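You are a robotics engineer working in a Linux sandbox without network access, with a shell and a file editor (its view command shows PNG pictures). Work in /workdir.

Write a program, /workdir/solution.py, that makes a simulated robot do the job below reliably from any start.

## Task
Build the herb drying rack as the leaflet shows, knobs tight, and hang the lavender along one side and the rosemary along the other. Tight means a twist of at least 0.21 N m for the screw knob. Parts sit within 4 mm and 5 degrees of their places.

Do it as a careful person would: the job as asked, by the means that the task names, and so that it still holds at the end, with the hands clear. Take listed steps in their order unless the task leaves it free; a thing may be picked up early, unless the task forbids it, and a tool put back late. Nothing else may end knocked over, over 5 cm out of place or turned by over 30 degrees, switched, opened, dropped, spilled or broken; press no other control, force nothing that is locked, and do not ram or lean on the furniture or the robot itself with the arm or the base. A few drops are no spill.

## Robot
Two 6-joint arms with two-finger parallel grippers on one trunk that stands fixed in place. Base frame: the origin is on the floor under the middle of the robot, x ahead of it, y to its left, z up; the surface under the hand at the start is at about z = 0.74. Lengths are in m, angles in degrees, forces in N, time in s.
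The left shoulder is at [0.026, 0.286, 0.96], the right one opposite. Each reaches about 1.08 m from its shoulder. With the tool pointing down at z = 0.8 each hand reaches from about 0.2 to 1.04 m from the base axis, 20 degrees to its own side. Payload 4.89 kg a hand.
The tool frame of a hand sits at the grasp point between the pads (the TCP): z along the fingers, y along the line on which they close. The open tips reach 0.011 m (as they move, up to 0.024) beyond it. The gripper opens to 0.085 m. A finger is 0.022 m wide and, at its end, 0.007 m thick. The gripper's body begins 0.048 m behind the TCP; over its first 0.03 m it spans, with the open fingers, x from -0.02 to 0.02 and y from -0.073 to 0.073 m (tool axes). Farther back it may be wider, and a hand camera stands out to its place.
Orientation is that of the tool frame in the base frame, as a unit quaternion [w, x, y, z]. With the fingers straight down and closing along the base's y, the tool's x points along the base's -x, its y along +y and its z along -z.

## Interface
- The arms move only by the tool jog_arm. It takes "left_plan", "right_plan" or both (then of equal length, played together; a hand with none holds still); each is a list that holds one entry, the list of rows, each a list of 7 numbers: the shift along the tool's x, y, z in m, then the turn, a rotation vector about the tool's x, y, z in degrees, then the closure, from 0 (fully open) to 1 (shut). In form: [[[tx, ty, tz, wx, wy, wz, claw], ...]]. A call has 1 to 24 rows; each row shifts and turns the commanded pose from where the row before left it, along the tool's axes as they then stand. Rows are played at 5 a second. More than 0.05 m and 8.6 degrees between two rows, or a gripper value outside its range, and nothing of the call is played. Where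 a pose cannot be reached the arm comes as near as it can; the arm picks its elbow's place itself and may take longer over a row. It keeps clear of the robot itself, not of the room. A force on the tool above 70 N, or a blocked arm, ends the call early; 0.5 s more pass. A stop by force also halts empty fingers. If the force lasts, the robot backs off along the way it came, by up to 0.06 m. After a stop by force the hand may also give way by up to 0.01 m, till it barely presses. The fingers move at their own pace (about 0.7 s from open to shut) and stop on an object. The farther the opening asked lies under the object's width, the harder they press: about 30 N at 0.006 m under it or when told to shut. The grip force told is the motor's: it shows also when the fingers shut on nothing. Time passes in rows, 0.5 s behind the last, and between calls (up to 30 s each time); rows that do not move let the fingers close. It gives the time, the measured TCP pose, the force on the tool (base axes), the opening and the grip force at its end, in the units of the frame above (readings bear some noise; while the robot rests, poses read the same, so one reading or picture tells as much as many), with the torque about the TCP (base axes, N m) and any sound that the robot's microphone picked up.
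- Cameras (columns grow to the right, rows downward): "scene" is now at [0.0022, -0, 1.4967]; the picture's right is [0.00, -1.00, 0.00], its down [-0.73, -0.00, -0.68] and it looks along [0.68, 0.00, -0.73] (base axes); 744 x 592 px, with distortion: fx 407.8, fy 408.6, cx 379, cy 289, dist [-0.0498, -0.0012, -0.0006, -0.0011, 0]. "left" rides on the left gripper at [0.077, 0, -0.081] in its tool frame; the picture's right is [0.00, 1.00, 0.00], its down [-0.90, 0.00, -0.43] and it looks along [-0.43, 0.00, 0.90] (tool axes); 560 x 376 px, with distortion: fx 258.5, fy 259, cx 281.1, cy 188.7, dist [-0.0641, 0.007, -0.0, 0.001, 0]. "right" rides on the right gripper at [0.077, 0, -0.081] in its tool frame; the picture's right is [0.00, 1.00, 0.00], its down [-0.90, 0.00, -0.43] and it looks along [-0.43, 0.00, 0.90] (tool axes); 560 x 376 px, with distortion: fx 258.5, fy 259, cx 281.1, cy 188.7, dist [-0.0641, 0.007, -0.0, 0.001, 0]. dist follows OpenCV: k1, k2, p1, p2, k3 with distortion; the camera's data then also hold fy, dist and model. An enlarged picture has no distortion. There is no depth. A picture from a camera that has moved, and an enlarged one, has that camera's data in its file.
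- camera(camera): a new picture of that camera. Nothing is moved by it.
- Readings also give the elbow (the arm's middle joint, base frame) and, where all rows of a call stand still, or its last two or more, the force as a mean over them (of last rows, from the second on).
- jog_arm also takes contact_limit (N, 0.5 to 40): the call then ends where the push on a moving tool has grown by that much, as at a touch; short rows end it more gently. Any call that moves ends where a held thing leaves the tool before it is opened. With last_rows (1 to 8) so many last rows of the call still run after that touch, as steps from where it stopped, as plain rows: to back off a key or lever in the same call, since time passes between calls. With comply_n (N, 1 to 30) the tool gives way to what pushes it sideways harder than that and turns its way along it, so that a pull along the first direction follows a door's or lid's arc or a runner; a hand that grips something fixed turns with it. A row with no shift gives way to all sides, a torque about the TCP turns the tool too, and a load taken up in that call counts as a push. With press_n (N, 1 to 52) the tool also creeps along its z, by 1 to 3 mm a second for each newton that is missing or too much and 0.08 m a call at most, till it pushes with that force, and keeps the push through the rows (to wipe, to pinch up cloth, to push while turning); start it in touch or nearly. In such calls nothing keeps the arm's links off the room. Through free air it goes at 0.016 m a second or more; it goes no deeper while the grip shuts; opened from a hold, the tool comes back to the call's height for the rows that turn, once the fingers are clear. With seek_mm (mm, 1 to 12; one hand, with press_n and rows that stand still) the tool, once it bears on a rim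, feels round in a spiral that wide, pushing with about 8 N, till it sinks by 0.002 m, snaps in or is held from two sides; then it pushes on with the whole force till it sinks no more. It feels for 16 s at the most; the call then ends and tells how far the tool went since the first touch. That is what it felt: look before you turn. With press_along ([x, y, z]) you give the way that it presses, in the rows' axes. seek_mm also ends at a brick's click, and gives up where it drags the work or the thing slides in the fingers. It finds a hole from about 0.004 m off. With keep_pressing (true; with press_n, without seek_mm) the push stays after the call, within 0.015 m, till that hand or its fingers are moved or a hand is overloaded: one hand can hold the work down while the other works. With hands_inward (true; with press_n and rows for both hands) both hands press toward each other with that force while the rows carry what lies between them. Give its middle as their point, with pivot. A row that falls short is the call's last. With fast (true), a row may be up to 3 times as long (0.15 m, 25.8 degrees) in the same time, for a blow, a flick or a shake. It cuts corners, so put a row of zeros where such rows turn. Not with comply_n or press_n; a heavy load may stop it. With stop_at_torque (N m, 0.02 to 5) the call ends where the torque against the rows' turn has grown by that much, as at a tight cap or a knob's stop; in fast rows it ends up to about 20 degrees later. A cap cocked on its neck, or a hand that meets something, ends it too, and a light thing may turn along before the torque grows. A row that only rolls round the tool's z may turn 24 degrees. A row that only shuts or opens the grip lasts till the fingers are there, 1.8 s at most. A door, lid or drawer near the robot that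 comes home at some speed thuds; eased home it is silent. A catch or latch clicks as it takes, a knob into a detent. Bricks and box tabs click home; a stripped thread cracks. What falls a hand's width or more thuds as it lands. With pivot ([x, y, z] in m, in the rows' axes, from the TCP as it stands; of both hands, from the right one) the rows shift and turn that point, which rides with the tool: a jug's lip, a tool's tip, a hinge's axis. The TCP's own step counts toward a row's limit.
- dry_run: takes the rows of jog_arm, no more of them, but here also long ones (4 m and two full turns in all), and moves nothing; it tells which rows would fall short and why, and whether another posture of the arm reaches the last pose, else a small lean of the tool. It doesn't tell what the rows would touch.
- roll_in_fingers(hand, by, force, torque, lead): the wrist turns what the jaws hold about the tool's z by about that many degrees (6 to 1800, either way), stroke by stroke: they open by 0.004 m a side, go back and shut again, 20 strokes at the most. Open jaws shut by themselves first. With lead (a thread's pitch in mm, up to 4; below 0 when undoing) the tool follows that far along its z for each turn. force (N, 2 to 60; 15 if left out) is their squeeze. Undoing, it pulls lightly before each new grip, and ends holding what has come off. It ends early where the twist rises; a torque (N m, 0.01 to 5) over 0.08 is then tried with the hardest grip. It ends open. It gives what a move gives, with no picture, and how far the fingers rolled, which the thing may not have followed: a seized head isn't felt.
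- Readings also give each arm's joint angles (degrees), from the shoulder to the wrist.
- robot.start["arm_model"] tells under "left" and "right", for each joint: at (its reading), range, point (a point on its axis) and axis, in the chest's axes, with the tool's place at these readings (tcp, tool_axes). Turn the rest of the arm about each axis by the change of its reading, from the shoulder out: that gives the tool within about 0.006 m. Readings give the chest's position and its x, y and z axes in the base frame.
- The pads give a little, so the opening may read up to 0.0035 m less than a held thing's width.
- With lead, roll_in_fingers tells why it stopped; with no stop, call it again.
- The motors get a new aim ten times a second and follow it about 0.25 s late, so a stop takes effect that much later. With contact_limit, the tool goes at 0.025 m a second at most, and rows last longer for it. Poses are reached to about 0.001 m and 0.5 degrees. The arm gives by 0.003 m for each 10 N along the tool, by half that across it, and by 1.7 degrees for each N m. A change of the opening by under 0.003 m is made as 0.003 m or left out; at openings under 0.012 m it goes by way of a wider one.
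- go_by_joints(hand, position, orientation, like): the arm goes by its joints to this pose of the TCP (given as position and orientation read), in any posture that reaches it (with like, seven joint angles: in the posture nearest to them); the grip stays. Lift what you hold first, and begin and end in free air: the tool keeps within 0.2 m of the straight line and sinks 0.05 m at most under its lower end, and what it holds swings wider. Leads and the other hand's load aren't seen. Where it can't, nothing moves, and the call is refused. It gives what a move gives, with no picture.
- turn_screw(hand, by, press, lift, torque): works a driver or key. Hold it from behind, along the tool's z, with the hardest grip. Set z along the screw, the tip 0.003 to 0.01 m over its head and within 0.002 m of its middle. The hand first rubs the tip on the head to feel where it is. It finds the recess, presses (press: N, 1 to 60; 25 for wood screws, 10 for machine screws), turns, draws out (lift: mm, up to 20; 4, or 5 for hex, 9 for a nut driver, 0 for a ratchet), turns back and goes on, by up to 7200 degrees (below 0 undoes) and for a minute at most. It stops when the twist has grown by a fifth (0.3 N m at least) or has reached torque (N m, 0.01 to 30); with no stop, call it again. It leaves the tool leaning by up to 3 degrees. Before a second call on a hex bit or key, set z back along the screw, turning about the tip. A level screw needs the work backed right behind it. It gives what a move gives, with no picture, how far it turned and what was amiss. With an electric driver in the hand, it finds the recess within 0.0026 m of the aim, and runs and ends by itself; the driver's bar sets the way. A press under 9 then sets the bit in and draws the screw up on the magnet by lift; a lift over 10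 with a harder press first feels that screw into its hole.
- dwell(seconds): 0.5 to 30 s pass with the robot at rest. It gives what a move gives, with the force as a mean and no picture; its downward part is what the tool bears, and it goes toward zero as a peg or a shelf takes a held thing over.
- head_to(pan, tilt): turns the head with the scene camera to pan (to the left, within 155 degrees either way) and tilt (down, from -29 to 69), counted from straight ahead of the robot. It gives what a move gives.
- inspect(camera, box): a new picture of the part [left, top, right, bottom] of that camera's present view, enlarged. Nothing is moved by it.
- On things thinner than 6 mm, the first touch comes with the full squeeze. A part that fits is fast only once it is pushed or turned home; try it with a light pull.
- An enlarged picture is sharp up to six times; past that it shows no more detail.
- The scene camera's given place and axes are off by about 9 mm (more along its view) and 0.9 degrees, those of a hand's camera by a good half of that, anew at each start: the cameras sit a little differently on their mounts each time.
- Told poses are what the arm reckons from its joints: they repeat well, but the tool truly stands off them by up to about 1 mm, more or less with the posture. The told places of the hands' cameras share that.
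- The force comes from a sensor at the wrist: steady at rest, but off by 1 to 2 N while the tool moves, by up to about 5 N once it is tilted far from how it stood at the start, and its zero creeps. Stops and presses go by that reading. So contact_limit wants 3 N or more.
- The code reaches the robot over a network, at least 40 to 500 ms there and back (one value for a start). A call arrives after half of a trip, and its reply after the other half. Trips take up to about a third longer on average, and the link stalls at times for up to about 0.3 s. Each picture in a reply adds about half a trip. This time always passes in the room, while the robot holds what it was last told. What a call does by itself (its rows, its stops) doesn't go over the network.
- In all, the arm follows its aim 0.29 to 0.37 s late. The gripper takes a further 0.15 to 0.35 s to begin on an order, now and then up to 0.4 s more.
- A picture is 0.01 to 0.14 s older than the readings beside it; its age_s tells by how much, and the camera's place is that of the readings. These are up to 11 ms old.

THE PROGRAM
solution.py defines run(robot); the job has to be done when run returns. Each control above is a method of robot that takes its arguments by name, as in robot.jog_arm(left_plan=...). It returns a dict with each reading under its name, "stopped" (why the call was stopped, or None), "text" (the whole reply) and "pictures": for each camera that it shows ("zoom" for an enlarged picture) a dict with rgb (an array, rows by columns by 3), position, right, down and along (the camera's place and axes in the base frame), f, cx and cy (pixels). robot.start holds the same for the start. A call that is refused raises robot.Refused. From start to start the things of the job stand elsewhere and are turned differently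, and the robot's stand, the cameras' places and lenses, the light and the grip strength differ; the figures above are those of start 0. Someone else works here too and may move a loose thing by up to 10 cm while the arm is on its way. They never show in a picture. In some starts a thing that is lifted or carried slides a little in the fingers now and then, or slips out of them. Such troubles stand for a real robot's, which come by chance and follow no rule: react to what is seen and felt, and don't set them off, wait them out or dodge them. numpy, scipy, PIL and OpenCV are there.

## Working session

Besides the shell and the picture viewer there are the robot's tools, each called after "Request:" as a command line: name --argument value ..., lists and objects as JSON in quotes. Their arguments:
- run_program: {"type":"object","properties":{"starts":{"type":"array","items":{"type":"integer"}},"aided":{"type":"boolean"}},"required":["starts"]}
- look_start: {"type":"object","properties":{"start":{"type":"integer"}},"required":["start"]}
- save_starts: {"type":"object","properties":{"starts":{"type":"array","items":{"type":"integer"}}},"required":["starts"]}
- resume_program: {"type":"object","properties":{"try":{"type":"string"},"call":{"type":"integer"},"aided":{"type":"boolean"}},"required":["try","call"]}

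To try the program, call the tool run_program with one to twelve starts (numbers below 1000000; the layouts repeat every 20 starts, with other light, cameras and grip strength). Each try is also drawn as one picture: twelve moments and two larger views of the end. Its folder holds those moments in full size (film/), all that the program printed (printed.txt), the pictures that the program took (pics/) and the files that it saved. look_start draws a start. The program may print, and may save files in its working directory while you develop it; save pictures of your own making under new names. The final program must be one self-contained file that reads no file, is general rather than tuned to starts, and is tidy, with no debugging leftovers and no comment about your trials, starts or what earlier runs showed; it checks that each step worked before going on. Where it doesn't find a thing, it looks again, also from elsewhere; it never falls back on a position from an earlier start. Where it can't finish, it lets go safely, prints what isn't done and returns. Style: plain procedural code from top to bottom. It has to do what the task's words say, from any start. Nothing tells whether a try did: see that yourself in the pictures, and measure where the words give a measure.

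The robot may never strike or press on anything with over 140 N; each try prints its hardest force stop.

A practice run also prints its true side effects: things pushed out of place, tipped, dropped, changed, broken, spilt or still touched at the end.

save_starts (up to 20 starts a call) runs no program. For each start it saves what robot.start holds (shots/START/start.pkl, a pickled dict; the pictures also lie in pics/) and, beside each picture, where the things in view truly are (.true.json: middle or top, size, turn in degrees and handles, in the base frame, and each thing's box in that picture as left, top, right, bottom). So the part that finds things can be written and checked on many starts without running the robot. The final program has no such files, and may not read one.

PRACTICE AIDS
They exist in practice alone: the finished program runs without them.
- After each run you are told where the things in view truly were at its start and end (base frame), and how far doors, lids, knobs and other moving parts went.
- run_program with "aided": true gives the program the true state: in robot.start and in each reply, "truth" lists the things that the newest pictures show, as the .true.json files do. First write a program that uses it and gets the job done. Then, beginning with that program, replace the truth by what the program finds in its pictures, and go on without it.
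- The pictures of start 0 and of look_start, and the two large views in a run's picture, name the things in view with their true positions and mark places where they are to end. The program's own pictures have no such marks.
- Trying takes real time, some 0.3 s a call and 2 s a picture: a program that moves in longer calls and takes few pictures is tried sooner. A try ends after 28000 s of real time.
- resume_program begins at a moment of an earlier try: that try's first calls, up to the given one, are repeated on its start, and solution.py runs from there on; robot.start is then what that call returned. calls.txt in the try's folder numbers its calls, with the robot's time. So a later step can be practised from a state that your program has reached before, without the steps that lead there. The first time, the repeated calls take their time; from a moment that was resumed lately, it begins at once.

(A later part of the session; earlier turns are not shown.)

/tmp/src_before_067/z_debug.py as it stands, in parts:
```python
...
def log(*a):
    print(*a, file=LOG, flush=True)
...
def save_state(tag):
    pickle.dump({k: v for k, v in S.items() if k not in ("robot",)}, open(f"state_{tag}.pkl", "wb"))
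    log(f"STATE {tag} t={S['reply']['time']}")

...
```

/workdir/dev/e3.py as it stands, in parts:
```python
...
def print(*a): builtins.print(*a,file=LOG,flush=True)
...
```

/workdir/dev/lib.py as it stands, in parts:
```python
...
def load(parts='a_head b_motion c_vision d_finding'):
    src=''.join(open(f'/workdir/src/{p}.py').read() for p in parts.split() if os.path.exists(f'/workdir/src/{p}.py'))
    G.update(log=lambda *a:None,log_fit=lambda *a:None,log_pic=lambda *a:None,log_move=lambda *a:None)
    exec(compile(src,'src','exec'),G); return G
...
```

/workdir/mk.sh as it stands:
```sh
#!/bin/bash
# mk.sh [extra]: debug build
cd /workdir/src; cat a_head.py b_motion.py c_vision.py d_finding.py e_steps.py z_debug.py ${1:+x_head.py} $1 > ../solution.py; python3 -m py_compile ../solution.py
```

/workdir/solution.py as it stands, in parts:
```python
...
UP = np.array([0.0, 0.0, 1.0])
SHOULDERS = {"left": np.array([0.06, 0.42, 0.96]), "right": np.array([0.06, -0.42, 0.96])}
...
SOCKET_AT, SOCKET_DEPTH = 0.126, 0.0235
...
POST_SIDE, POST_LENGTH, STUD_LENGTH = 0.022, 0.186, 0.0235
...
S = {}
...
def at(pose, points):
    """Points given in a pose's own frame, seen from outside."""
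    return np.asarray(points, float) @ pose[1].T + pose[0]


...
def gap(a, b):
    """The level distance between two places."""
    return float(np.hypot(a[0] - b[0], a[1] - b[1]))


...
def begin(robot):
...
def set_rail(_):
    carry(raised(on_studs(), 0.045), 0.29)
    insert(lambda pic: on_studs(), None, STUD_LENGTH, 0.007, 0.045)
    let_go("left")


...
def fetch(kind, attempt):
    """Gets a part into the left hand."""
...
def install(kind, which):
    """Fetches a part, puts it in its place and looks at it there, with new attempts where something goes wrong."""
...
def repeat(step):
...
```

Request:
run_program --starts '[224,225,226,227,228,229,230,231,232,233,234,235]'

```text
start 224: the program ran to its end; ended at 952 s after 382 calls; force stops 0; side effects: none; picture: runs/067_start224/film.png
truly, at the start (base frame, m): herb rack base middle [0.665, -0.088, 0.755], turned 9.0 degrees; rack post middle [0.798, 0.283, 0.848], turned -89.0 degrees; bud dish middle [0.562, 0.241, 0.753], turned -89.0 degrees; rack post middle [0.799, 0.208, 0.848], turned -89.0 degrees; bud dish middle [0.652, 0.242, 0.753], turned -89.0 degrees; slotted rail middle [0.673, 0.354, 0.75], turned 1.0 degrees; lavender bunch middle [0.586, -0.251, 0.756], turned -95.0 degrees; lavender bunch middle [0.582, -0.307, 0.756], turned -95.0 degrees; lavender bunch middle [0.578, -0.363, 0.756], turned -95.0 degrees; lavender bunch middle [0.574, -0.419, 0.756], turned -95.0 degrees; rosemary bunch middle [0.755, -0.262, 0.756], turned -95.0 degrees; rosemary bunch middle [0.751, -0.318, 0.756], turned -95.0 degrees; rosemary bunch middle [0.748, -0.374, 0.756], turned -95.0 degrees; rosemary bunch middle [0.744, -0.43, 0.756], turned -95.0 degrees; screw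 knob middle [0.756, 0.291, 0.754], turned -72.0 degrees; screw knob middle [0.751, 0.21, 0.754], turned -141.0 degrees
truly, at the end (base frame, m): herb rack base middle [0.665, 0.0, 0.755], turned 9.0 degrees; rack post middle [0.541, -0.02, 0.851], turned -81.0 degrees; bud dish middle [0.718, 0.009, 0.774], turned 9.0 degrees; rack post middle [0.79, 0.02, 0.851], turned -82.0 degrees; bud dish middle [0.611, -0.008, 0.774], turned 9.0 degrees; slotted rail middle [0.665, 0.001, 0.938], turned 9.0 degrees; lavender bunch middle [0.634, -0.021, 0.89], turned -56.0 degrees; lavender bunch middle [0.586, -0.028, 0.89], turned -57.0 degrees; lavender bunch middle [0.729, -0.007, 0.89], turned -57.0 degrees; lavender bunch middle [0.682, -0.012, 0.89], turned -59.0 degrees; rosemary bunch middle [0.745, 0.029, 0.89], turned -58.0 degrees; rosemary bunch middle [0.697, 0.021, 0.89], turned -57.0 degrees; rosemary bunch middle [0.649, 0.015, 0.89], turned -58.0 degrees; rosemary bunch middle [0.602, 0.006, 0.89], turned -58.0 degrees; screw knob middle [0.541, -0.02, 0.954], turned -106.0 degrees; screw knob middle [0.79, 0.02, 0.954], turned -164.0 degrees
The rack is built and the herbs are hung.

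start 225: the program ran to its end; ended at 986 s after 377 calls; force stops 0; side effects: none; picture: runs/067_start225/film.png
truly, at the start (base frame, m): herb rack base middle [0.774, 0.061, 0.755], turned -94.0 degrees; rack post middle [0.793, 0.397, 0.848], turned -90.0 degrees; bud dish middle [0.556, 0.358, 0.753], turned -90.0 degrees; rack post middle [0.793, 0.322, 0.848], turned -90.0 degrees; bud dish middle [0.646, 0.358, 0.753], turned -90.0 degrees; slotted rail middle [0.668, 0.47, 0.75], turned 0.0 degrees; lavender bunch middle [0.58, -0.158, 0.756], turned -91.0 degrees; lavender bunch middle [0.579, -0.214, 0.756], turned -91.0 degrees; lavender bunch middle [0.579, -0.27, 0.756], turned -91.0 degrees; lavender bunch middle [0.579, -0.326, 0.756], turned -91.0 degrees; rosemary bunch middle [0.75, -0.159, 0.756], turned -91.0 degrees; rosemary bunch middle [0.749, -0.215, 0.756], turned -91.0 degrees; rosemary bunch middle [0.749, -0.271, 0.756], turned -91.0 degrees; rosemary bunch middle [0.749, -0.327, 0.756], turned -91.0 degrees; screw knob middle [0.725, 0.397, 0.754], turned 90.0 degrees; screw knob middle [0.709, 0.329, 0.754], turned 135.0 degrees
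truly, at the end (base frame, m): herb rack base middle [0.734, 0.089, 0.755], turned -94.0 degrees; rack post middle [0.742, 0.215, 0.851], turned -95.0 degrees; bud dish middle [0.73, 0.034, 0.774], turned -94.0 degrees; rack post middle [0.726, -0.036, 0.852], turned -95.0 degrees; bud dish middle [0.737, 0.144, 0.774], turned -94.0 degrees; slotted rail middle [0.735, 0.09, 0.938], turned -94.0 degrees; lavender bunch middle [0.748, 0.054, 0.891], turned 19.0 degrees; lavender bunch middle [0.745, 0.007, 0.891], turned 18.0 degrees; lavender bunch middle [0.754, 0.15, 0.89], turned 20.0 degrees; lavender bunch middle [0.751, 0.102, 0.891], turned 20.0 degrees; rosemary bunch middle [0.724, 0.172, 0.89], turned 19.0 degrees; rosemary bunch middle [0.719, 0.125, 0.891], turned 19.0 degrees; rosemary bunch middle [0.717, 0.077, 0.891], turned 21.0 degrees; rosemary bunch middle [0.714, 0.029, 0.891], turned 19.0 degrees; screw knob middle [0.742, 0.215, 0.954], turned 58.0 degrees; screw knob middle [0.726, -0.035, 0.955], turned 133.0 degrees
The rack is built and the herbs are hung.

start 226: the program ran to its end; ended at 1067 s after 370 calls; force stops 0; side effects: none; picture: runs/067_start226/film.png
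truly, at the start (base frame, m): herb rack base middle [0.813, 0.031, 0.755], turned -82.0 degrees; rack post middle [0.84, 0.362, 0.848], turned -89.0 degrees; bud dish middle [0.604, 0.321, 0.753], turned -89.0 degrees; rack post middle [0.841, 0.287, 0.848], turned -89.0 degrees; bud dish middle [0.694, 0.322, 0.753], turned -89.0 degrees; slotted rail middle [0.715, 0.434, 0.75], turned 1.0 degrees; lavender bunch middle [0.634, -0.219, 0.756], turned -92.0 degrees; lavender bunch middle [0.633, -0.275, 0.756], turned -92.0 degrees; lavender bunch middle [0.632, -0.331, 0.756], turned -92.0 degrees; lavender bunch middle [0.631, -0.387, 0.756], turned -92.0 degrees; rosemary bunch middle [0.804, -0.222, 0.756], turned -92.0 degrees; rosemary bunch middle [0.803, -0.278, 0.756], turned -92.0 degrees; rosemary bunch middle [0.802, -0.334, 0.756], turned -92.0 degrees; rosemary bunch middle [0.801, -0.39, 0.756], turned -92.0 degrees; screw knob middle [0.766, 0.357, 0.754], turned 14.0 degrees; screw knob middle [0.773, 0.287, 0.754], turned 91.0 degrees
truly, at the end (base frame, m): herb rack base middle [0.705, 0.05, 0.755], turned -82.0 degrees; rack post middle [0.687, 0.175, 0.851], turned -83.0 degrees; bud dish middle [0.712, -0.004, 0.774], turned -82.0 degrees; rack post middle [0.722, -0.074, 0.851], turned -83.0 degrees; bud dish middle [0.697, 0.105, 0.774], turned -82.0 degrees; slotted rail middle [0.705, 0.05, 0.938], turned -82.0 degrees; lavender bunch middle [0.726, 0.018, 0.89], turned 31.0 degrees; lavender bunch middle [0.713, 0.112, 0.89], turned 30.0 degrees; lavender bunch middle [0.72, 0.065, 0.89], turned 31.0 degrees; lavender bunch middle [0.733, -0.029, 0.89], turned 31.0 degrees; rosemary bunch middle [0.677, 0.129, 0.89], turned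 30.0 degrees; rosemary bunch middle [0.685, 0.083, 0.89], turned 33.0 degrees; rosemary bunch middle [0.698, -0.014, 0.89], turned 32.0 degrees; rosemary bunch middle [0.691, 0.035, 0.89], turned 30.0 degrees; screw knob middle [0.687, 0.175, 0.954], turned -19.0 degrees; screw knob middle [0.722, -0.074, 0.954], turned 61.0 degrees
The rack is built and the herbs are hung.

start 227: the program ran to its end; ended at 1803 s after 927 calls; force stops 0; side effects: none; picture: runs/067_start227/film.png
truly, at the start (base frame, m): herb rack base middle [0.673, 0.081, 0.755], turned -86.0 degrees; rack post middle [0.747, 0.379, 0.848], turned -90.0 degrees; bud dish middle [0.51, 0.341, 0.753], turned -90.0 degrees; rack post middle [0.747, 0.304, 0.848], turned -90.0 degrees; bud dish middle [0.596, 0.353, 0.753], turned 82.0 degrees; slotted rail middle [0.622, 0.453, 0.75], turned 0.0 degrees; lavender bunch middle [0.522, -0.15, 0.756], turned -90.0 degrees; lavender bunch middle [0.523, -0.206, 0.756], turned -90.0 degrees; lavender bunch middle [0.523, -0.262, 0.756], turned -90.0 degrees; lavender bunch middle [0.524, -0.318, 0.756], turned -90.0 degrees; rosemary bunch middle [0.692, -0.148, 0.756], turned -90.0 degrees; rosemary bunch middle [0.693, -0.204, 0.756], turned -90.0 degrees; rosemary bunch middle [0.693, -0.26, 0.756], turned -90.0 degrees; rosemary bunch middle [0.694, -0.316, 0.756], turned -90.0 degrees; screw knob middle [0.694, 0.348, 0.754], turned -144.0 degrees; screw knob middle [0.694, 0.285, 0.754], turned 159.0 degrees
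truly, at the end (base frame, m): herb rack base middle [0.673, 0.081, 0.755], turned -86.0 degrees; rack post middle [0.664, 0.206, 0.851], turned -88.0 degrees; bud dish middle [0.677, 0.026, 0.774], turned -86.0 degrees; rack post middle [0.682, -0.045, 0.851], turned -88.0 degrees; bud dish middle [0.67, 0.136, 0.774], turned 94.0 degrees; slotted rail middle [0.674, 0.081, 0.938], turned -86.0 degrees; lavender bunch middle [0.697, -0.001, 0.89], turned 26.0 degrees; lavender bunch middle [0.694, 0.047, 0.89], turned 27.0 degrees; lavender bunch middle [0.69, 0.094, 0.89], turned 26.0 degrees; lavender bunch middle [0.687, 0.143, 0.89], turned 27.0 degrees; rosemary bunch middle [0.653, 0.162, 0.89], turned 26.0 degrees; rosemary bunch middle [0.656, 0.113, 0.89], turned 26.0 degrees; rosemary bunch middle [0.66, 0.066, 0.89], turned 26.0 degrees; rosemary bunch middle [0.663, 0.018, 0.89], turned 26.0 degrees; screw knob middle [0.664, 0.206, 0.954], turned -171.0 degrees; screw knob middle [0.682, -0.045, 0.954], turned 172.0 degrees
Trying again: the left hand did not get to its goal: it fell short.
Trying again: the rail does not go into its seat.
Trying again: the rail does not go into its seat.
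Trying again: the rail does not go into its seat.
Trying again: the rail does not go into its seat.
Trying again: the rail does not go into its seat.
Trying again: the rail does not go into its seat.
Trying again: the rail does not go into its seat.
Trying again: the rail does not go into its seat.
Trying again: the rail does not go into its seat.
Trying again: the rail does not go into its seat.
Trying again: the rail does not go into its seat.
Trying again: the knob is no longer where it was seen.
Trying again: the knob is no longer where it was seen.
The rack is built and the herbs are hung.

start 228: the program ran to its end; ended at 1043 s after 376 calls; force stops 0; side effects: none; picture: runs/067_start228/film.png
truly, at the start (base frame, m): herb rack base middle [0.669, -0.06, 0.755], turned 152.0 degrees; rack post middle [0.789, 0.294, 0.848], turned -84.0 degrees; bud dish middle [0.557, 0.231, 0.753], turned -84.0 degrees; rack post middle [0.796, 0.22, 0.848], turned -84.0 degrees; bud dish middle [0.646, 0.24, 0.753], turned -84.0 degrees; slotted rail middle [0.657, 0.354, 0.75], turned 6.0 degrees; lavender bunch middle [0.584, -0.268, 0.756], turned -93.0 degrees; lavender bunch middle [0.582, -0.324, 0.756], turned -93.0 degrees; lavender bunch middle [0.58, -0.38, 0.756], turned -93.0 degrees; lavender bunch middle [0.578, -0.436, 0.756], turned -93.0 degrees; rosemary bunch middle [0.754, -0.274, 0.756], turned -93.0 degrees; rosemary bunch middle [0.752, -0.33, 0.756], turned -93.0 degrees; rosemary bunch middle [0.75, -0.386, 0.756], turned -93.0 degrees; rosemary bunch middle [0.748, -0.442, 0.756], turned -93.0 degrees; screw knob middle [0.721, 0.287, 0.754], turned 96.0 degrees; screw knob middle [0.729, 0.212, 0.754], turned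 96.0 degrees
truly, at the end (base frame, m): herb rack base middle [0.668, 0.038, 0.755], turned 171.0 degrees; rack post middle [0.544, 0.057, 0.851], turned -100.0 degrees; bud dish middle [0.723, 0.029, 0.774], turned -9.0 degrees; rack post middle [0.793, 0.019, 0.851], turned -100.0 degrees; bud dish middle [0.613, 0.047, 0.774], turned -9.0 degrees; slotted rail middle [0.668, 0.038, 0.938], turned -9.0 degrees; lavender bunch middle [0.584, 0.036, 0.89], turned 103.0 degrees; lavender bunch middle [0.631, 0.028, 0.89], turned 104.0 degrees; lavender bunch middle [0.679, 0.02, 0.89], turned 105.0 degrees; lavender bunch middle [0.726, 0.012, 0.89], turned 104.0 degrees; rosemary bunch middle [0.751, 0.042, 0.89], turned 104.0 degrees; rosemary bunch middle [0.704, 0.049, 0.89], turned 103.0 degrees; rosemary bunch middle [0.656, 0.057, 0.89], turned 103.0 degrees; rosemary bunch middle [0.609, 0.065, 0.89], turned 105.0 degrees; screw knob middle [0.544, 0.057, 0.954], turned 58.0 degrees; screw knob middle [0.793, 0.019, 0.954], turned 61.0 degrees
The rack is built and the herbs are hung.

start 229: the program ran to its end; ended at 937 s after 361 calls; force stops 0; side effects: none; picture: runs/067_start229/film.png
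truly, at the start (base frame, m): herb rack base middle [0.618, 0.036, 0.755], turned 172.0 degrees; rack post middle [0.742, 0.318, 0.848], turned -87.0 degrees; bud dish middle [0.508, 0.267, 0.753], turned -87.0 degrees; rack post middle [0.746, 0.243, 0.848], turned -87.0 degrees; bud dish middle [0.597, 0.272, 0.753], turned -87.0 degrees; slotted rail middle [0.614, 0.385, 0.75], turned 3.0 degrees; lavender bunch middle [0.532, -0.256, 0.756], turned -91.0 degrees; lavender bunch middle [0.532, -0.312, 0.756], turned -91.0 degrees; lavender bunch middle [0.532, -0.368, 0.756], turned -91.0 degrees; lavender bunch middle [0.532, -0.424, 0.756], turned -91.0 degrees; rosemary bunch middle [0.702, -0.256, 0.756], turned -91.0 degrees; rosemary bunch middle [0.702, -0.312, 0.756], turned -91.0 degrees; rosemary bunch middle [0.702, -0.368, 0.756], turned -91.0 degrees; rosemary bunch middle [0.702, -0.424, 0.756], turned -91.0 degrees; screw knob middle [0.674, 0.315, 0.754], turned 93.0 degrees; screw knob middle [0.678, 0.24, 0.754], turned 93.0 degrees
truly, at the end (base frame, m): herb rack base middle [0.619, 0.036, 0.755], turned 172.0 degrees; rack post middle [0.494, 0.055, 0.851], turned -100.0 degrees; bud dish middle [0.673, 0.028, 0.774], turned -9.0 degrees; rack post middle [0.743, 0.018, 0.851], turned -100.0 degrees; bud dish middle [0.564, 0.044, 0.774], turned -8.0 degrees; slotted rail middle [0.619, 0.037, 0.938], turned -8.0 degrees; lavender bunch middle [0.536, 0.033, 0.89], turned 105.0 degrees; lavender bunch middle [0.631, 0.02, 0.89], turned 104.0 degrees; lavender bunch middle [0.678, 0.013, 0.89], turned 104.0 degrees; lavender bunch middle [0.583, 0.025, 0.89], turned 104.0 degrees; rosemary bunch middle [0.703, 0.042, 0.89], turned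 104.0 degrees; rosemary bunch middle [0.656, 0.047, 0.89], turned 104.0 degrees; rosemary bunch middle [0.608, 0.056, 0.89], turned 106.0 degrees; rosemary bunch middle [0.561, 0.062, 0.89], turned 104.0 degrees; screw knob middle [0.494, 0.055, 0.954], turned 61.0 degrees; screw knob middle [0.743, 0.018, 0.954], turned 66.0 degrees
The rack is built and the herbs are hung.

start 230: the program ran to its end; ended at 1004 s after 383 calls; force stops 0; side effects: none; picture: runs/067_start230/film.png
truly, at the start (base frame, m): herb rack base middle [0.823, 0.14, 0.755], turned -95.0 degrees; rack post middle [0.899, 0.44, 0.848], turned -90.0 degrees; bud dish middle [0.662, 0.401, 0.753], turned -90.0 degrees; rack post middle [0.899, 0.365, 0.848], turned -90.0 degrees; bud dish middle [0.752, 0.401, 0.753], turned -90.0 degrees; slotted rail middle [0.774, 0.513, 0.75], turned 0.0 degrees; lavender bunch middle [0.682, -0.106, 0.756], turned -91.0 degrees; lavender bunch middle [0.682, -0.162, 0.756], turned -91.0 degrees; lavender bunch middle [0.682, -0.218, 0.756], turned -91.0 degrees; lavender bunch middle [0.682, -0.274, 0.756], turned -91.0 degrees; rosemary bunch middle [0.852, -0.106, 0.756], turned -91.0 degrees; rosemary bunch middle [0.852, -0.162, 0.756], turned -91.0 degrees; rosemary bunch middle [0.852, -0.218, 0.756], turned -91.0 degrees; rosemary bunch middle [0.852, -0.274, 0.756], turned -91.0 degrees; screw knob middle [0.821, 0.408, 0.754], turned -99.0 degrees; screw knob middle [0.831, 0.365, 0.754], turned 90.0 degrees
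truly, at the end (base frame, m): herb rack base middle [0.764, 0.139, 0.755], turned -95.0 degrees; rack post middle [0.775, 0.264, 0.851], turned -96.0 degrees; bud dish middle [0.759, 0.084, 0.774], turned -95.0 degrees; rack post middle [0.753, 0.014, 0.852], turned -96.0 degrees; bud dish middle [0.769, 0.194, 0.774], turned -95.0 degrees; slotted rail middle [0.764, 0.139, 0.938], turned -95.0 degrees; lavender bunch middle [0.775, 0.055, 0.89], turned 17.0 degrees; lavender bunch middle [0.782, 0.15, 0.89], turned 19.0 degrees; lavender bunch middle [0.778, 0.103, 0.89], turned 18.0 degrees; lavender bunch middle [0.786, 0.198, 0.89], turned 18.0 degrees; rosemary bunch middle [0.756, 0.223, 0.89], turned 18.0 degrees; rosemary bunch middle [0.752, 0.173, 0.89], turned 19.0 degrees; rosemary bunch middle [0.743, 0.078, 0.89], turned 19.0 degrees; rosemary bunch middle [0.747, 0.127, 0.89], turned 18.0 degrees; screw knob middle [0.775, 0.264, 0.954], turned -137.0 degrees; screw knob middle [0.753, 0.014, 0.954], turned 74.0 degrees
The rack is built and the herbs are hung.

start 231: the program ran to its end; ended at 929 s after 363 calls; force stops 0; side effects: none; picture: runs/067_start231/film.png
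truly, at the start (base frame, m): herb rack base middle [0.624, 0.13, 0.755], turned 79.0 degrees; rack post middle [0.743, 0.447, 0.848], turned -90.0 degrees; bud dish middle [0.506, 0.408, 0.753], turned -90.0 degrees; rack post middle [0.743, 0.372, 0.848], turned -90.0 degrees; bud dish middle [0.596, 0.408, 0.753], turned -90.0 degrees; slotted rail middle [0.618, 0.52, 0.75], turned 0.0 degrees; lavender bunch middle [0.535, -0.091, 0.756], turned -91.0 degrees; lavender bunch middle [0.535, -0.147, 0.756], turned -91.0 degrees; lavender bunch middle [0.535, -0.203, 0.756], turned -91.0 degrees; lavender bunch middle [0.535, -0.259, 0.756], turned -91.0 degrees; rosemary bunch middle [0.705, -0.092, 0.756], turned -91.0 degrees; rosemary bunch middle [0.705, -0.148, 0.756], turned -91.0 degrees; rosemary bunch middle [0.705, -0.204, 0.756], turned -91.0 degrees; rosemary bunch middle [0.705, -0.26, 0.756], turned -91.0 degrees; screw knob middle [0.675, 0.447, 0.754], turned 90.0 degrees; screw knob middle [0.66, 0.361, 0.754], turned 58.0 degrees
truly, at the end (base frame, m): herb rack base middle [0.624, 0.13, 0.755], turned 79.0 degrees; rack post middle [0.649, 0.254, 0.851], turned -103.0 degrees; bud dish middle [0.613, 0.076, 0.774], turned -102.0 degrees; rack post middle [0.599, 0.007, 0.851], turned -103.0 degrees; bud dish middle [0.635, 0.184, 0.774], turned -101.0 degrees; slotted rail middle [0.624, 0.131, 0.938], turned -101.0 degrees; lavender bunch middle [0.623, 0.047, 0.89], turned 11.0 degrees; lavender bunch middle [0.634, 0.093, 0.89], turned 13.0 degrees; lavender bunch middle [0.642, 0.14, 0.89], turned 12.0 degrees; lavender bunch middle [0.652, 0.187, 0.89], turned 13.0 degrees; rosemary bunch middle [0.625, 0.214, 0.89], turned 11.0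 degrees; rosemary bunch middle [0.616, 0.167, 0.89], turned 11.0 degrees; rosemary bunch middle [0.606, 0.121, 0.89], turned 13.0 degrees; rosemary bunch middle [0.597, 0.074, 0.89], turned 11.0 degrees; screw knob middle [0.649, 0.253, 0.954], turned 64.0 degrees; screw knob middle [0.599, 0.007, 0.954], turned 124.0 degrees
The rack is built and the herbs are hung.

start 232: the program ran to its end; ended at 986 s after 388 calls; force stops 0; side effects: none; picture: runs/067_start232/film.png
truly, at the start (base frame, m): herb rack base middle [0.688, 0.018, 0.755], turned -93.0 degrees; rack post middle [0.794, 0.342, 0.848], turned -91.0 degrees; bud dish middle [0.557, 0.308, 0.753], turned -91.0 degrees; rack post middle [0.793, 0.267, 0.848], turned -91.0 degrees; bud dish middle [0.647, 0.306, 0.753], turned -91.0 degrees; slotted rail middle [0.671, 0.418, 0.75], turned -1.0 degrees; lavender bunch middle [0.582, -0.206, 0.756], turned -91.0 degrees; lavender bunch middle [0.582, -0.262, 0.756], turned -91.0 degrees; lavender bunch middle [0.582, -0.318, 0.756], turned -91.0 degrees; lavender bunch middle [0.582, -0.374, 0.756], turned -91.0 degrees; rosemary bunch middle [0.752, -0.206, 0.756], turned -91.0 degrees; rosemary bunch middle [0.752, -0.262, 0.756], turned -91.0 degrees; rosemary bunch middle [0.752, -0.318, 0.756], turned -91.0 degrees; rosemary bunch middle [0.752, -0.374, 0.756], turned -91.0 degrees; screw knob middle [0.726, 0.344, 0.754], turned 89.0 degrees; screw knob middle [0.725, 0.298, 0.754], turned 68.0 degrees
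truly, at the end (base frame, m): herb rack base middle [0.688, 0.018, 0.755], turned -93.0 degrees; rack post middle [0.695, 0.144, 0.851], turned -94.0 degrees; bud dish middle [0.685, -0.037, 0.774], turned -93.0 degrees; rack post middle [0.681, -0.107, 0.852], turned -94.0 degrees; bud dish middle [0.691, 0.073, 0.774], turned -93.0 degrees; slotted rail middle [0.688, 0.019, 0.938], turned -93.0 degrees; lavender bunch middle [0.703, -0.017, 0.891], turned 20.0 degrees; lavender bunch middle [0.701, -0.066, 0.891], turned 21.0 degrees; lavender bunch middle [0.705, 0.032, 0.89], turned 19.0 degrees; lavender bunch middle [0.707, 0.079, 0.89], turned 20.0 degrees; rosemary bunch middle [0.677, 0.101, 0.89], turned 20.0 degrees; rosemary bunch middle [0.675, 0.054, 0.89], turned 19.0 degrees; rosemary bunch middle [0.671, 0.005, 0.891], turned 20.0 degrees; rosemary bunch middle [0.669, -0.042, 0.891], turned 21.0 degrees; screw knob middle [0.681, -0.106, 0.955], turned 92.0 degrees; screw knob middle [0.695, 0.144, 0.954], turned -55.0 degrees
Trying again: the knob is no longer where it was seen.
The rack is built and the herbs are hung.

start 233: the program ran to its end; ended at 918 s after 361 calls; force stops 0; side effects: none; picture: runs/067_start233/film.png
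truly, at the start (base frame, m): herb rack base middle [0.735, 0.081, 0.755], turned -84.0 degrees; rack post middle [0.845, 0.38, 0.848], turned -91.0 degrees; bud dish middle [0.608, 0.344, 0.753], turned -91.0 degrees; rack post middle [0.845, 0.305, 0.848], turned -91.0 degrees; bud dish middle [0.698, 0.343, 0.753], turned -91.0 degrees; slotted rail middle [0.721, 0.454, 0.75], turned -1.0 degrees; lavender bunch middle [0.627, -0.145, 0.756], turned -93.0 degrees; lavender bunch middle [0.625, -0.201, 0.756], turned -93.0 degrees; lavender bunch middle [0.623, -0.257, 0.756], turned -93.0 degrees; lavender bunch middle [0.622, -0.313, 0.756], turned -93.0 degrees; rosemary bunch middle [0.797, -0.15, 0.756], turned -93.0 degrees; rosemary bunch middle [0.795, -0.206, 0.756], turned -93.0 degrees; rosemary bunch middle [0.793, -0.262, 0.756], turned -93.0 degrees; rosemary bunch middle [0.792, -0.318, 0.756], turned -93.0 degrees; screw knob middle [0.785, 0.362, 0.754], turned -106.0 degrees; screw knob middle [0.777, 0.306, 0.754], turned 89.0 degrees
truly, at the end (base frame, m): herb rack base middle [0.735, 0.081, 0.755], turned -84.0 degrees; rack post middle [0.722, 0.206, 0.851], turned -85.0 degrees; bud dish middle [0.741, 0.026, 0.774], turned -84.0 degrees; rack post middle [0.748, -0.044, 0.851], turned -86.0 degrees; bud dish middle [0.73, 0.136, 0.774], turned -84.0 degrees; slotted rail middle [0.736, 0.081, 0.938], turned -84.0 degrees; lavender bunch middle [0.761, 0.0, 0.89], turned 28.0 degrees; lavender bunch middle [0.755, 0.048, 0.89], turned 30.0 degrees; lavender bunch middle [0.749, 0.096, 0.89], turned 28.0 degrees; lavender bunch middle [0.746, 0.143, 0.89], turned 28.0 degrees; rosemary bunch middle [0.711, 0.161, 0.89], turned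 30.0 degrees; rosemary bunch middle [0.716, 0.113, 0.89], turned 28.0 degrees; rosemary bunch middle [0.721, 0.065, 0.89], turned 30.0 degrees; rosemary bunch middle [0.726, 0.017, 0.89], turned 29.0 degrees; screw knob middle [0.722, 0.206, 0.954], turned -128.0 degrees; screw knob middle [0.748, -0.044, 0.954], turned 71.0 degrees
The rack is built and the herbs are hung.

start 234: the program ran to its end; ended at 947 s after 365 calls; force stops 0; side effects: none; picture: runs/067_start234/film.png
truly, at the start (base frame, m): herb rack base middle [0.665, 0.181, 0.755], turned -94.0 degrees; rack post middle [0.797, 0.477, 0.848], turned -91.0 degrees; bud dish middle [0.559, 0.444, 0.753], turned -91.0 degrees; rack post middle [0.795, 0.402, 0.848], turned -91.0 degrees; bud dish middle [0.65, 0.433, 0.753], turned -91.0 degrees; slotted rail middle [0.674, 0.553, 0.75], turned -1.0 degrees; lavender bunch middle [0.582, -0.056, 0.756], turned -91.0 degrees; lavender bunch middle [0.582, -0.112, 0.756], turned -91.0 degrees; lavender bunch middle [0.582, -0.168, 0.756], turned -91.0 degrees; lavender bunch middle [0.582, -0.224, 0.756], turned -91.0 degrees; rosemary bunch middle [0.752, -0.056, 0.756], turned -91.0 degrees; rosemary bunch middle [0.752, -0.112, 0.756], turned -91.0 degrees; rosemary bunch middle [0.752, -0.168, 0.756], turned -91.0 degrees; rosemary bunch middle [0.752, -0.224, 0.756], turned -91.0 degrees; screw knob middle [0.729, 0.479, 0.754], turned 89.0 degrees; screw knob middle [0.718, 0.391, 0.754], turned 37.0 degrees
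truly, at the end (base frame, m): herb rack base middle [0.665, 0.181, 0.755], turned -94.0 degrees; rack post middle [0.674, 0.306, 0.851], turned -95.0 degrees; bud dish middle [0.662, 0.126, 0.774], turned -94.0 degrees; rack post middle [0.657, 0.055, 0.851], turned -95.0 degrees; bud dish middle [0.669, 0.235, 0.774], turned -94.0 degrees; slotted rail middle [0.666, 0.181, 0.938], turned -94.0 degrees; lavender bunch middle [0.676, 0.098, 0.89], turned 19.0 degrees; lavender bunch middle [0.684, 0.194, 0.89], turned 19.0 degrees; lavender bunch middle [0.679, 0.146, 0.89], turned 18.0 degrees; lavender bunch middle [0.686, 0.242, 0.89], turned 20.0 degrees; rosemary bunch middle [0.656, 0.264, 0.89], turned 19.0 degrees; rosemary bunch middle [0.651, 0.216, 0.89], turned 20.0 degrees; rosemary bunch middle [0.645, 0.121, 0.89], turned 19.0 degrees; rosemary bunch middle [0.65, 0.169, 0.89], turned 19.0 degrees; screw knob middle [0.674, 0.306, 0.954], turned 65.0 degrees; screw knob middle [0.657, 0.055, 0.954], turned 112.0 degrees
The rack is built and the herbs are hung.

start 235: the program ran to its end; ended at 945 s after 377 calls; force stops 0; side effects: none; picture: runs/067_start235/film.png
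truly, at the start (base frame, m): herb rack base middle [0.662, 0.078, 0.755], turned -83.0 degrees; rack post middle [0.746, 0.391, 0.848], turned -88.0 degrees; bud dish middle [0.511, 0.345, 0.753], turned -88.0 degrees; rack post middle [0.749, 0.316, 0.848], turned -88.0 degrees; bud dish middle [0.601, 0.348, 0.753], turned -88.0 degrees; slotted rail middle [0.598, 0.458, 0.75], turned -175.0 degrees; lavender bunch middle [0.523, -0.143, 0.756], turned -90.0 degrees; lavender bunch middle [0.524, -0.199, 0.756], turned -90.0 degrees; lavender bunch middle [0.525, -0.255, 0.756], turned -90.0 degrees; lavender bunch middle [0.526, -0.311, 0.756], turned -90.0 degrees; rosemary bunch middle [0.693, -0.141, 0.756], turned -90.0 degrees; rosemary bunch middle [0.694, -0.197, 0.756], turned -90.0 degrees; rosemary bunch middle [0.695, -0.253, 0.756], turned -90.0 degrees; rosemary bunch middle [0.696, -0.309, 0.756], turned -90.0 degrees; screw knob middle [0.678, 0.389, 0.754], turned 92.0 degrees; screw knob middle [0.669, 0.301, 0.754], turned 114.0 degrees
truly, at the end (base frame, m): herb rack base middle [0.662, 0.078, 0.755], turned -83.0 degrees; rack post middle [0.646, 0.203, 0.851], turned -84.0 degrees; bud dish middle [0.668, 0.024, 0.774], turned -83.0 degrees; rack post middle [0.678, -0.047, 0.851], turned -84.0 degrees; bud dish middle [0.655, 0.134, 0.774], turned -83.0 degrees; slotted rail middle [0.663, 0.079, 0.938], turned 97.0 degrees; lavender bunch middle [0.689, -0.001, 0.89], turned 29.0 degrees; lavender bunch middle [0.683, 0.047, 0.89], turned 31.0 degrees; lavender bunch middle [0.677, 0.094, 0.89], turned 30.0 degrees; lavender bunch middle [0.672, 0.142, 0.89], turned 30.0 degrees; rosemary bunch middle [0.637, 0.159, 0.89],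 turned 30.0 degrees; rosemary bunch middle [0.642, 0.111, 0.89], turned 30.0 degrees; rosemary bunch middle [0.649, 0.063, 0.89], turned 31.0 degrees; rosemary bunch middle [0.655, 0.016, 0.89], turned 29.0 degrees; screw knob middle [0.646, 0.203, 0.954], turned 65.0 degrees; screw knob middle [0.678, -0.047, 0.954], turned 169.0 degrees
The rack is built and the herbs are hung.
```

```bash
cd /workdir; cmp solution.py /tmp/solution_067.py && echo same; ls runs/067_start227 | head; ls runs/067_start227/pics | wc -l; head -c 1500 runs/067_start227/calls.txt; echo; grep -h roll_in runs/067_start224/calls.txt | cut -c1-400; cat runs/067_start227/printed.txt | head -20
```

```text
same
calls.txt
film
film.png
pics
printed.txt
solution.py
410
1 2.8 s jog_arm
2 3.0 s inspect
3 7.0 s inspect
4 8.2 s inspect
5 12.9 s jog_arm
6 16.7 s jog_arm
7 16.8 s inspect
8 21.0 s inspect
9 22.2 s inspect
10 27.1 s jog_arm
11 27.3 s inspect
12 30.8 s jog_arm
13 31.0 s inspect
14 38.8 s jog_arm
15 39.0 s inspect
16 44.7 s jog_arm
17 45.7 s jog_arm
18 45.9 s inspect
19 63.3 s jog_arm
20 63.5 s inspect
21 65.3 s jog_arm
22 65.5 s inspect
23 67.8 s jog_arm
24 69.9 s jog_arm
25 74.5 s jog_arm
26 74.6 s inspect
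27 77.0 s jog_arm
28 78.2 s jog_arm
29 79.7 s jog_arm
30 81.1 s jog_arm
31 82.9 s jog_arm
32 83.1 s inspect
33 87.2 s jog_arm
34 87.3 s inspect
35 89.4 s jog_arm
36 89.6 s inspect
37 91.9 s jog_arm
38 94.1 s jog_arm
39 98.3 s jog_arm
40 98.5 s inspect
41 100.7 s jog_arm
42 101.8 s jog_arm
43 103.3 s jog_arm
44 104.7 s jog_arm
45 106.5 s jog_arm
46 106.7 s inspect
47 111.2 s jog_arm
48 111.4 s inspect
49 113.1 s jog_arm
50 113.3 s inspect
51 116.1 s jog_arm
52 117.7 s jog_arm
53 118.9 s jog_arm
54 122.3 s jog_arm
55 122.4 s inspect
56 124.8 s jog_arm
57 126.0 s jog_arm
58 127.2 s jog_arm
59 128.4 s jog_arm
60 129.6 s jog_arm
61 130.9 s jog_arm
62 132.1 s jog_arm
63 132.3 s inspect
64 134.6 s jog_arm
65 135.8 s jog_arm
66 137.0 s jog_arm
67 139.3 s jog_arm
68 140.7 s jog_arm
69 142.3 s jog_arm
70 142.5 s inspect
71 146.0 s jog_arm
72 146.2 s inspect
73 147.8 s jog_arm
74 148.0 s inspect
75 150.9 s jog_arm
76 152.6 s jog_arm
77 153.8 s jog_arm
78 156.6 s jog_arm
79 156.8 s inspect
80 159.2 s jog_arm
81 160.4 s jog_arm
82 161.6 s jog
114 270.8 s roll_in_fingers
115 333.3 s roll_in_fingers
116 368.1 s roll_in_fingers
133 462.0 s roll_in_fingers
134 526.4 s roll_in_fingers
135 572.0 s roll_in_fingers
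Trying again: the left hand did not get to its goal: it fell short.
Trying again: the rail does not go into its seat.
Trying again: the rail does not go into its seat.
Trying again: the rail does not go into its seat.
Trying again: the rail does not go into its seat.
Trying again: the rail does not go into its seat.
Trying again: the rail does not go into its seat.
Trying again: the rail does not go into its seat.
Trying again: the rail does not go into its seat.
Trying again: the rail does not go into its seat.
Trying again: the rail does not go into its seat.
Trying again: the rail does not go into its seat.
Trying again: the knob is no longer where it was seen.
Trying again: the knob is no longer where it was seen.
The rack is built and the herbs are hung.
```

View /workdir/runs/067_start227/film.png

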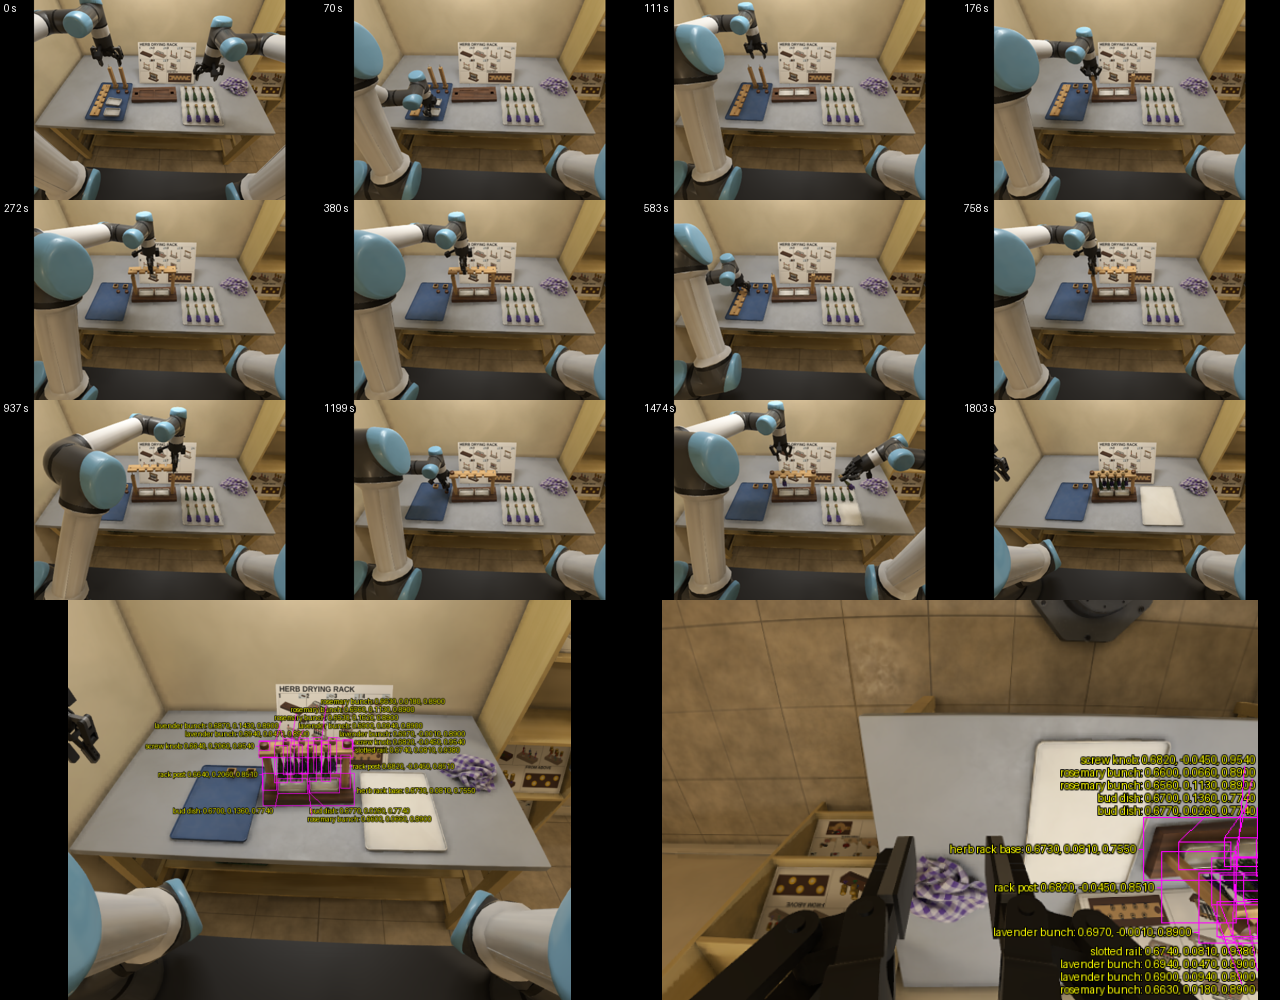

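```bash
cd /workdir/runs/067_start227; ls pics | head -90 | tr '\n' ' '; echo; awk '$2>150 && $2<275' calls.txt | awk '{printf "%s:%s:%s ", $1,$2,substr($4,1,1)}'; echo; cat pics/$(ls pics | grep json | sed -n 20p)
```

```text
000_left.json 000_left.png 000_right.json 000_right.png 000_scene.json 000_scene.png 002_zoom.json 002_zoom.png 003_zoom.json 003_zoom.png 005_zoom.json 005_zoom.png 009_zoom.json 009_zoom.png 010_zoom.json 010_zoom.png 012_zoom.json 012_zoom.png 015_zoom.json 015_zoom.png 017_zoom.json 017_zoom.png 020_zoom.json 020_zoom.png 024_zoom.json 024_zoom.png 027_zoom.json 027_zoom.png 029_zoom.json 029_zoom.png 034_zoom.json 034_zoom.png 042_zoom.json 042_zoom.png 044_zoom.json 044_zoom.png 047_zoom.json 047_zoom.png 052_zoom.json 052_zoom.png 059_zoom.json 059_zoom.png 062_zoom.json 062_zoom.png 064_zoom.json 064_zoom.png 070_zoom.json 070_zoom.png 080_zoom.json 080_zoom.png 088_zoom.json 088_zoom.png 090_zoom.json 090_zoom.png 093_zoom.json 093_zoom.png 099_zoom.json 099_zoom.png 108_zoom.json 108_zoom.png 118_zoom.json 118_zoom.png 120_zoom.json 120_zoom.png 123_zoom.json 123_zoom.png 127_zoom.json 127_zoom.png 134_zoom.json 134_zoom.png 140_zoom.json 140_zoom.png 146_zoom.json 146_zoom.png 152_zoom.json 152_zoom.png 157_zoom.json 157_zoom.png 164_zoom.json 164_zoom.png 172_zoom.json 172_zoom.png 179_zoom.json 179_zoom.png 185_zoom.json 185_zoom.png 190_zoom.json 190_zoom.png 197_zoom.json 197_zoom.png 
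75:150.9:j 76:152.6:j 77:153.8:j 78:156.6:j 79:156.8:i 80:159.2:j 81:160.4:j 82:161.6:j 83:162.8:j 84:164.0:j 85:165.3:j 86:166.5:j 87:166.7:i 88:168.9:j 89:170.1:j 90:171.3:j 91:172.5:j 92:173.7:j 93:176.0:j 94:177.7:j 95:179.2:j 96:179.4:i 97:182.5:j 98:182.7:i 99:185.6:j 100:185.7:i 101:188.2:j 102:190.2:j 103:195.2:j 104:195.4:i 105:197.8:j 106:199.0:j 107:200.2:j 108:201.5:j 109:202.7:j 110:202.9:i 111:205.3:j 112:206.5:j 113:207.9:j 114:209.1:j 115:209.2:i 116:211.6:j 117:212.8:j 118:214.0:j 119:215.4:j 120:216.6:j 121:216.7:i 122:219.1:j 123:220.3:j 124:221.7:j 125:222.9:j 126:223.1:i 127:225.5:j 128:226.7:j 129:228.0:j 130:229.2:j 131:229.4:i 132:231.7:j 133:232.9:j 134:234.3:j 135:235.5:j 136:237.1:j 137:237.2:i 138:239.6:j 139:240.8:j 140:242.1:j 141:243.3:j 142:244.7:j 143:245.9:j 144:246.1:i 145:248.4:j 146:249.6:j 147:250.8:j 148:252.0:j 149:253.3:j 150:254.5:j 151:254.7:i 152:257.0:j 153:258.2:j 154:259.6:j 155:260.8:j 156:261.0:i 157:263.4:j 158:264.6:j 159:266.0:j 160:267.2:j 161:267.3:i 162:269.7:j 163:270.9:j 164:272.1:j 165:273.5:j 166:274.6:j 167:274.8:i 
{"position": [0.6641, 0.2114, 0.9016], "right": [0.9977, 0.0671, 0.0023], "down": [0.0596, -0.8996, 0.4326], "along": [0.0311, -0.4315, -0.9016], "f": 230.7, "cx": 281.8, "cy": 188.3, "age_s": 0.041}
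```

```bash
cd /workdir/runs/067_start227; cat > /tmp/m.py <<'E'
import sys,cv2,numpy as np,json
d=sys.argv[1];cols=int(sys.argv[2]);ims=[]
for n in sys.argv[3:]:
    im=cv2.resize(cv2.imread(f'{d}/pics/{int(n):03d}_zoom.png'),(560,376));cv2.putText(im,n,(3,14),0,.5,(0,255,255),1);ims.append(im)
    print(n,json.load(open(f'{d}/pics/{int(n):03d}_zoom.json')))
while len(ims)%cols: ims.append(0*ims[0])
cv2.imwrite('/tmp/a.png',np.vstack([np.hstack(ims[i:i+cols]) for i in range(0,len(ims),cols)]))
E
python3 /tmp/m.py . 3 88 118 120 123 127 134 | cut -c1-200
```

```text
88 {'position': [0.6233, -0.0499, 1.0769], 'right': [-0.072, 0.9974, -0.0002], 'down': [0.9001, 0.0651, 0.4307], 'along': [0.4297, 0.0309, -0.9025], 'f': 887.6, 'cx': 321.0, 'cy': 266.7, 'age_s': 0.04
118 {'position': [0.6066, 0.2037, 1.0762], 'right': [-0.0618, 0.998, -0.0055], 'down': [0.8979, 0.058, 0.4365], 'along': [0.4359, 0.0221, -0.8997], 'f': 879.8, 'cx': 329.5, 'cy': 274.8, 'age_s': 0.019
120 {'position': [0.5624, 0.4544, 0.9613], 'right': [-0.0045, 1.0, 0.0036], 'down': [0.905, 0.0025, 0.4253], 'along': [0.4253, 0.0052, -0.905], 'f': 230.7, 'cx': 281.8, 'cy': 188.3, 'age_s': 0.027}
123 {'position': [0.546, 0.4513, 0.8699], 'right': [-0.0047, 1.0, 0.0022], 'down': [0.9033, 0.0033, 0.429], 'along': [0.4289, 0.0041, -0.9033], 'f': 230.7, 'cx': 281.8, 'cy': 188.3, 'age_s': 0.048}
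127 {'position': [0.6675, 0.1544, 1.0755], 'right': [0.9976, 0.068, -0.0021], 'down': [0.0624, -0.9027, 0.4256], 'along': [0.0271, -0.4247, -0.9049], 'f': 230.7, 'cx': 281.8, 'cy': 188.3, 'age_s': 0.0
134 {'position': [0.6697, 0.1583, 1.0758], 'right': [0.9976, 0.0688, 0.0069], 'down': [0.0591, -0.9003, 0.4314], 'along': [0.0358, -0.43, -0.9022], 'f': 230.7, 'cx': 281.8, 'cy': 188.3, 'age_s': 0.041
```

View /tmp/a.png

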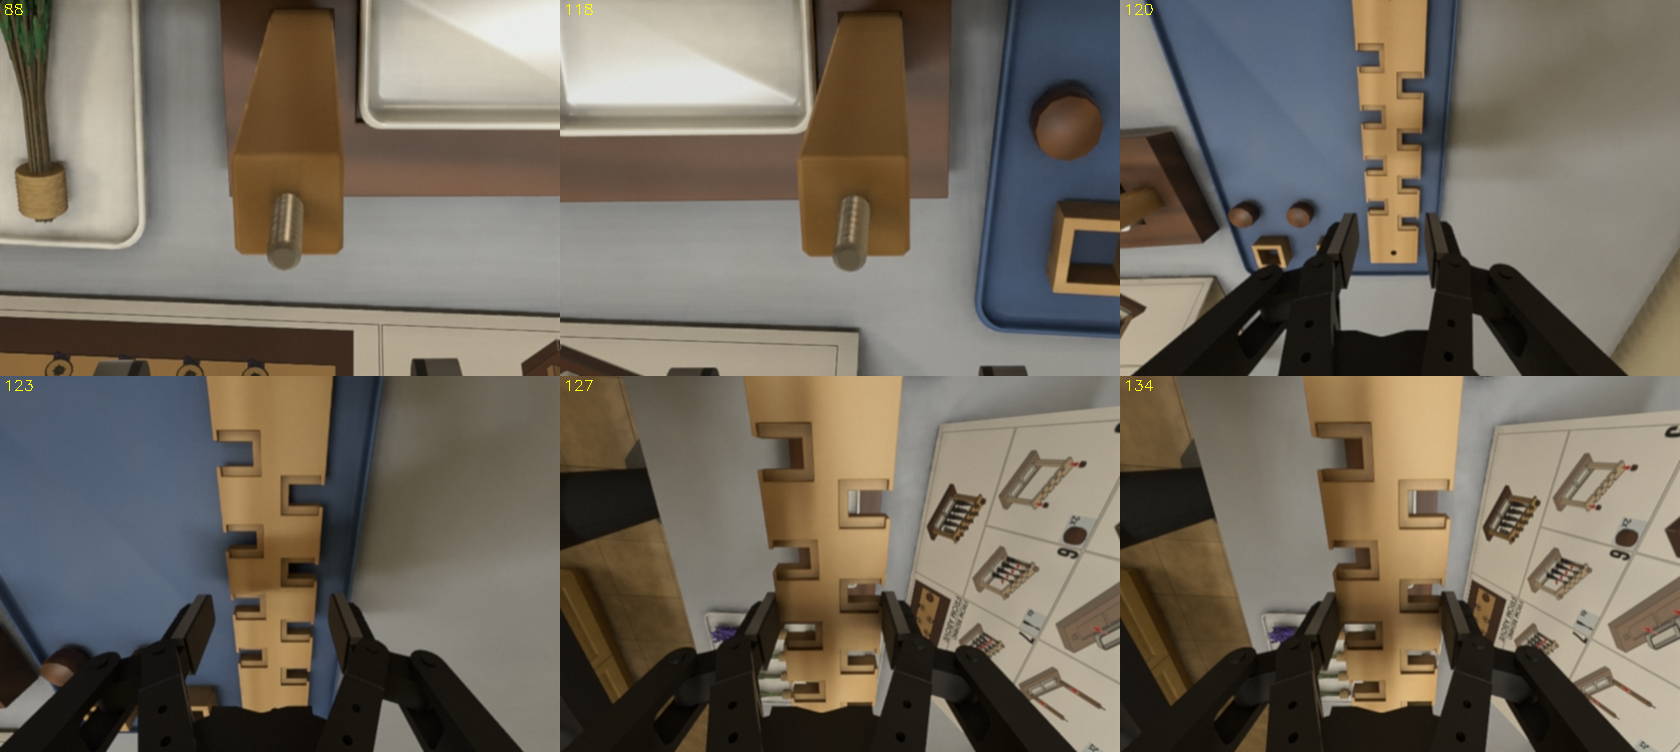

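```bash
cd /workdir; cp solution.py /workdir/dev/solution_067.py; cat > src/x_exp.py <<'E'

def run(robot):
    begin(robot)
    try:
        repeat(get_ready)
        for _ in range(3):
            repeat(bring_base_near)
        save_state("ready")
        ends = sorted((-1, 1), key=lambda side: -gap(at(S["base"], (side * SOCKET_AT, 0, 0)), SHOULDERS["left"]))
        for kind in ("dish", "post"):
            for side in ends:
                install(kind, side)
            save_state(kind)
        fetch("rail", 0)
        save_state("held")
        log("studs", [(1e3 * at(S["placed"]["post", s], STUD_LENGTH * UP)).round(1) for s in (-1, 1)])
        for _ in range(2):
            try:
                set_rail(0); print("ok"); break
            except Trouble as why:
                print(why); log("TROUBLE", why)
    except (Trouble, Missing) as why:
        print("failed", why)
E
./mk.sh x_exp.py
```

```text
(no output)
```

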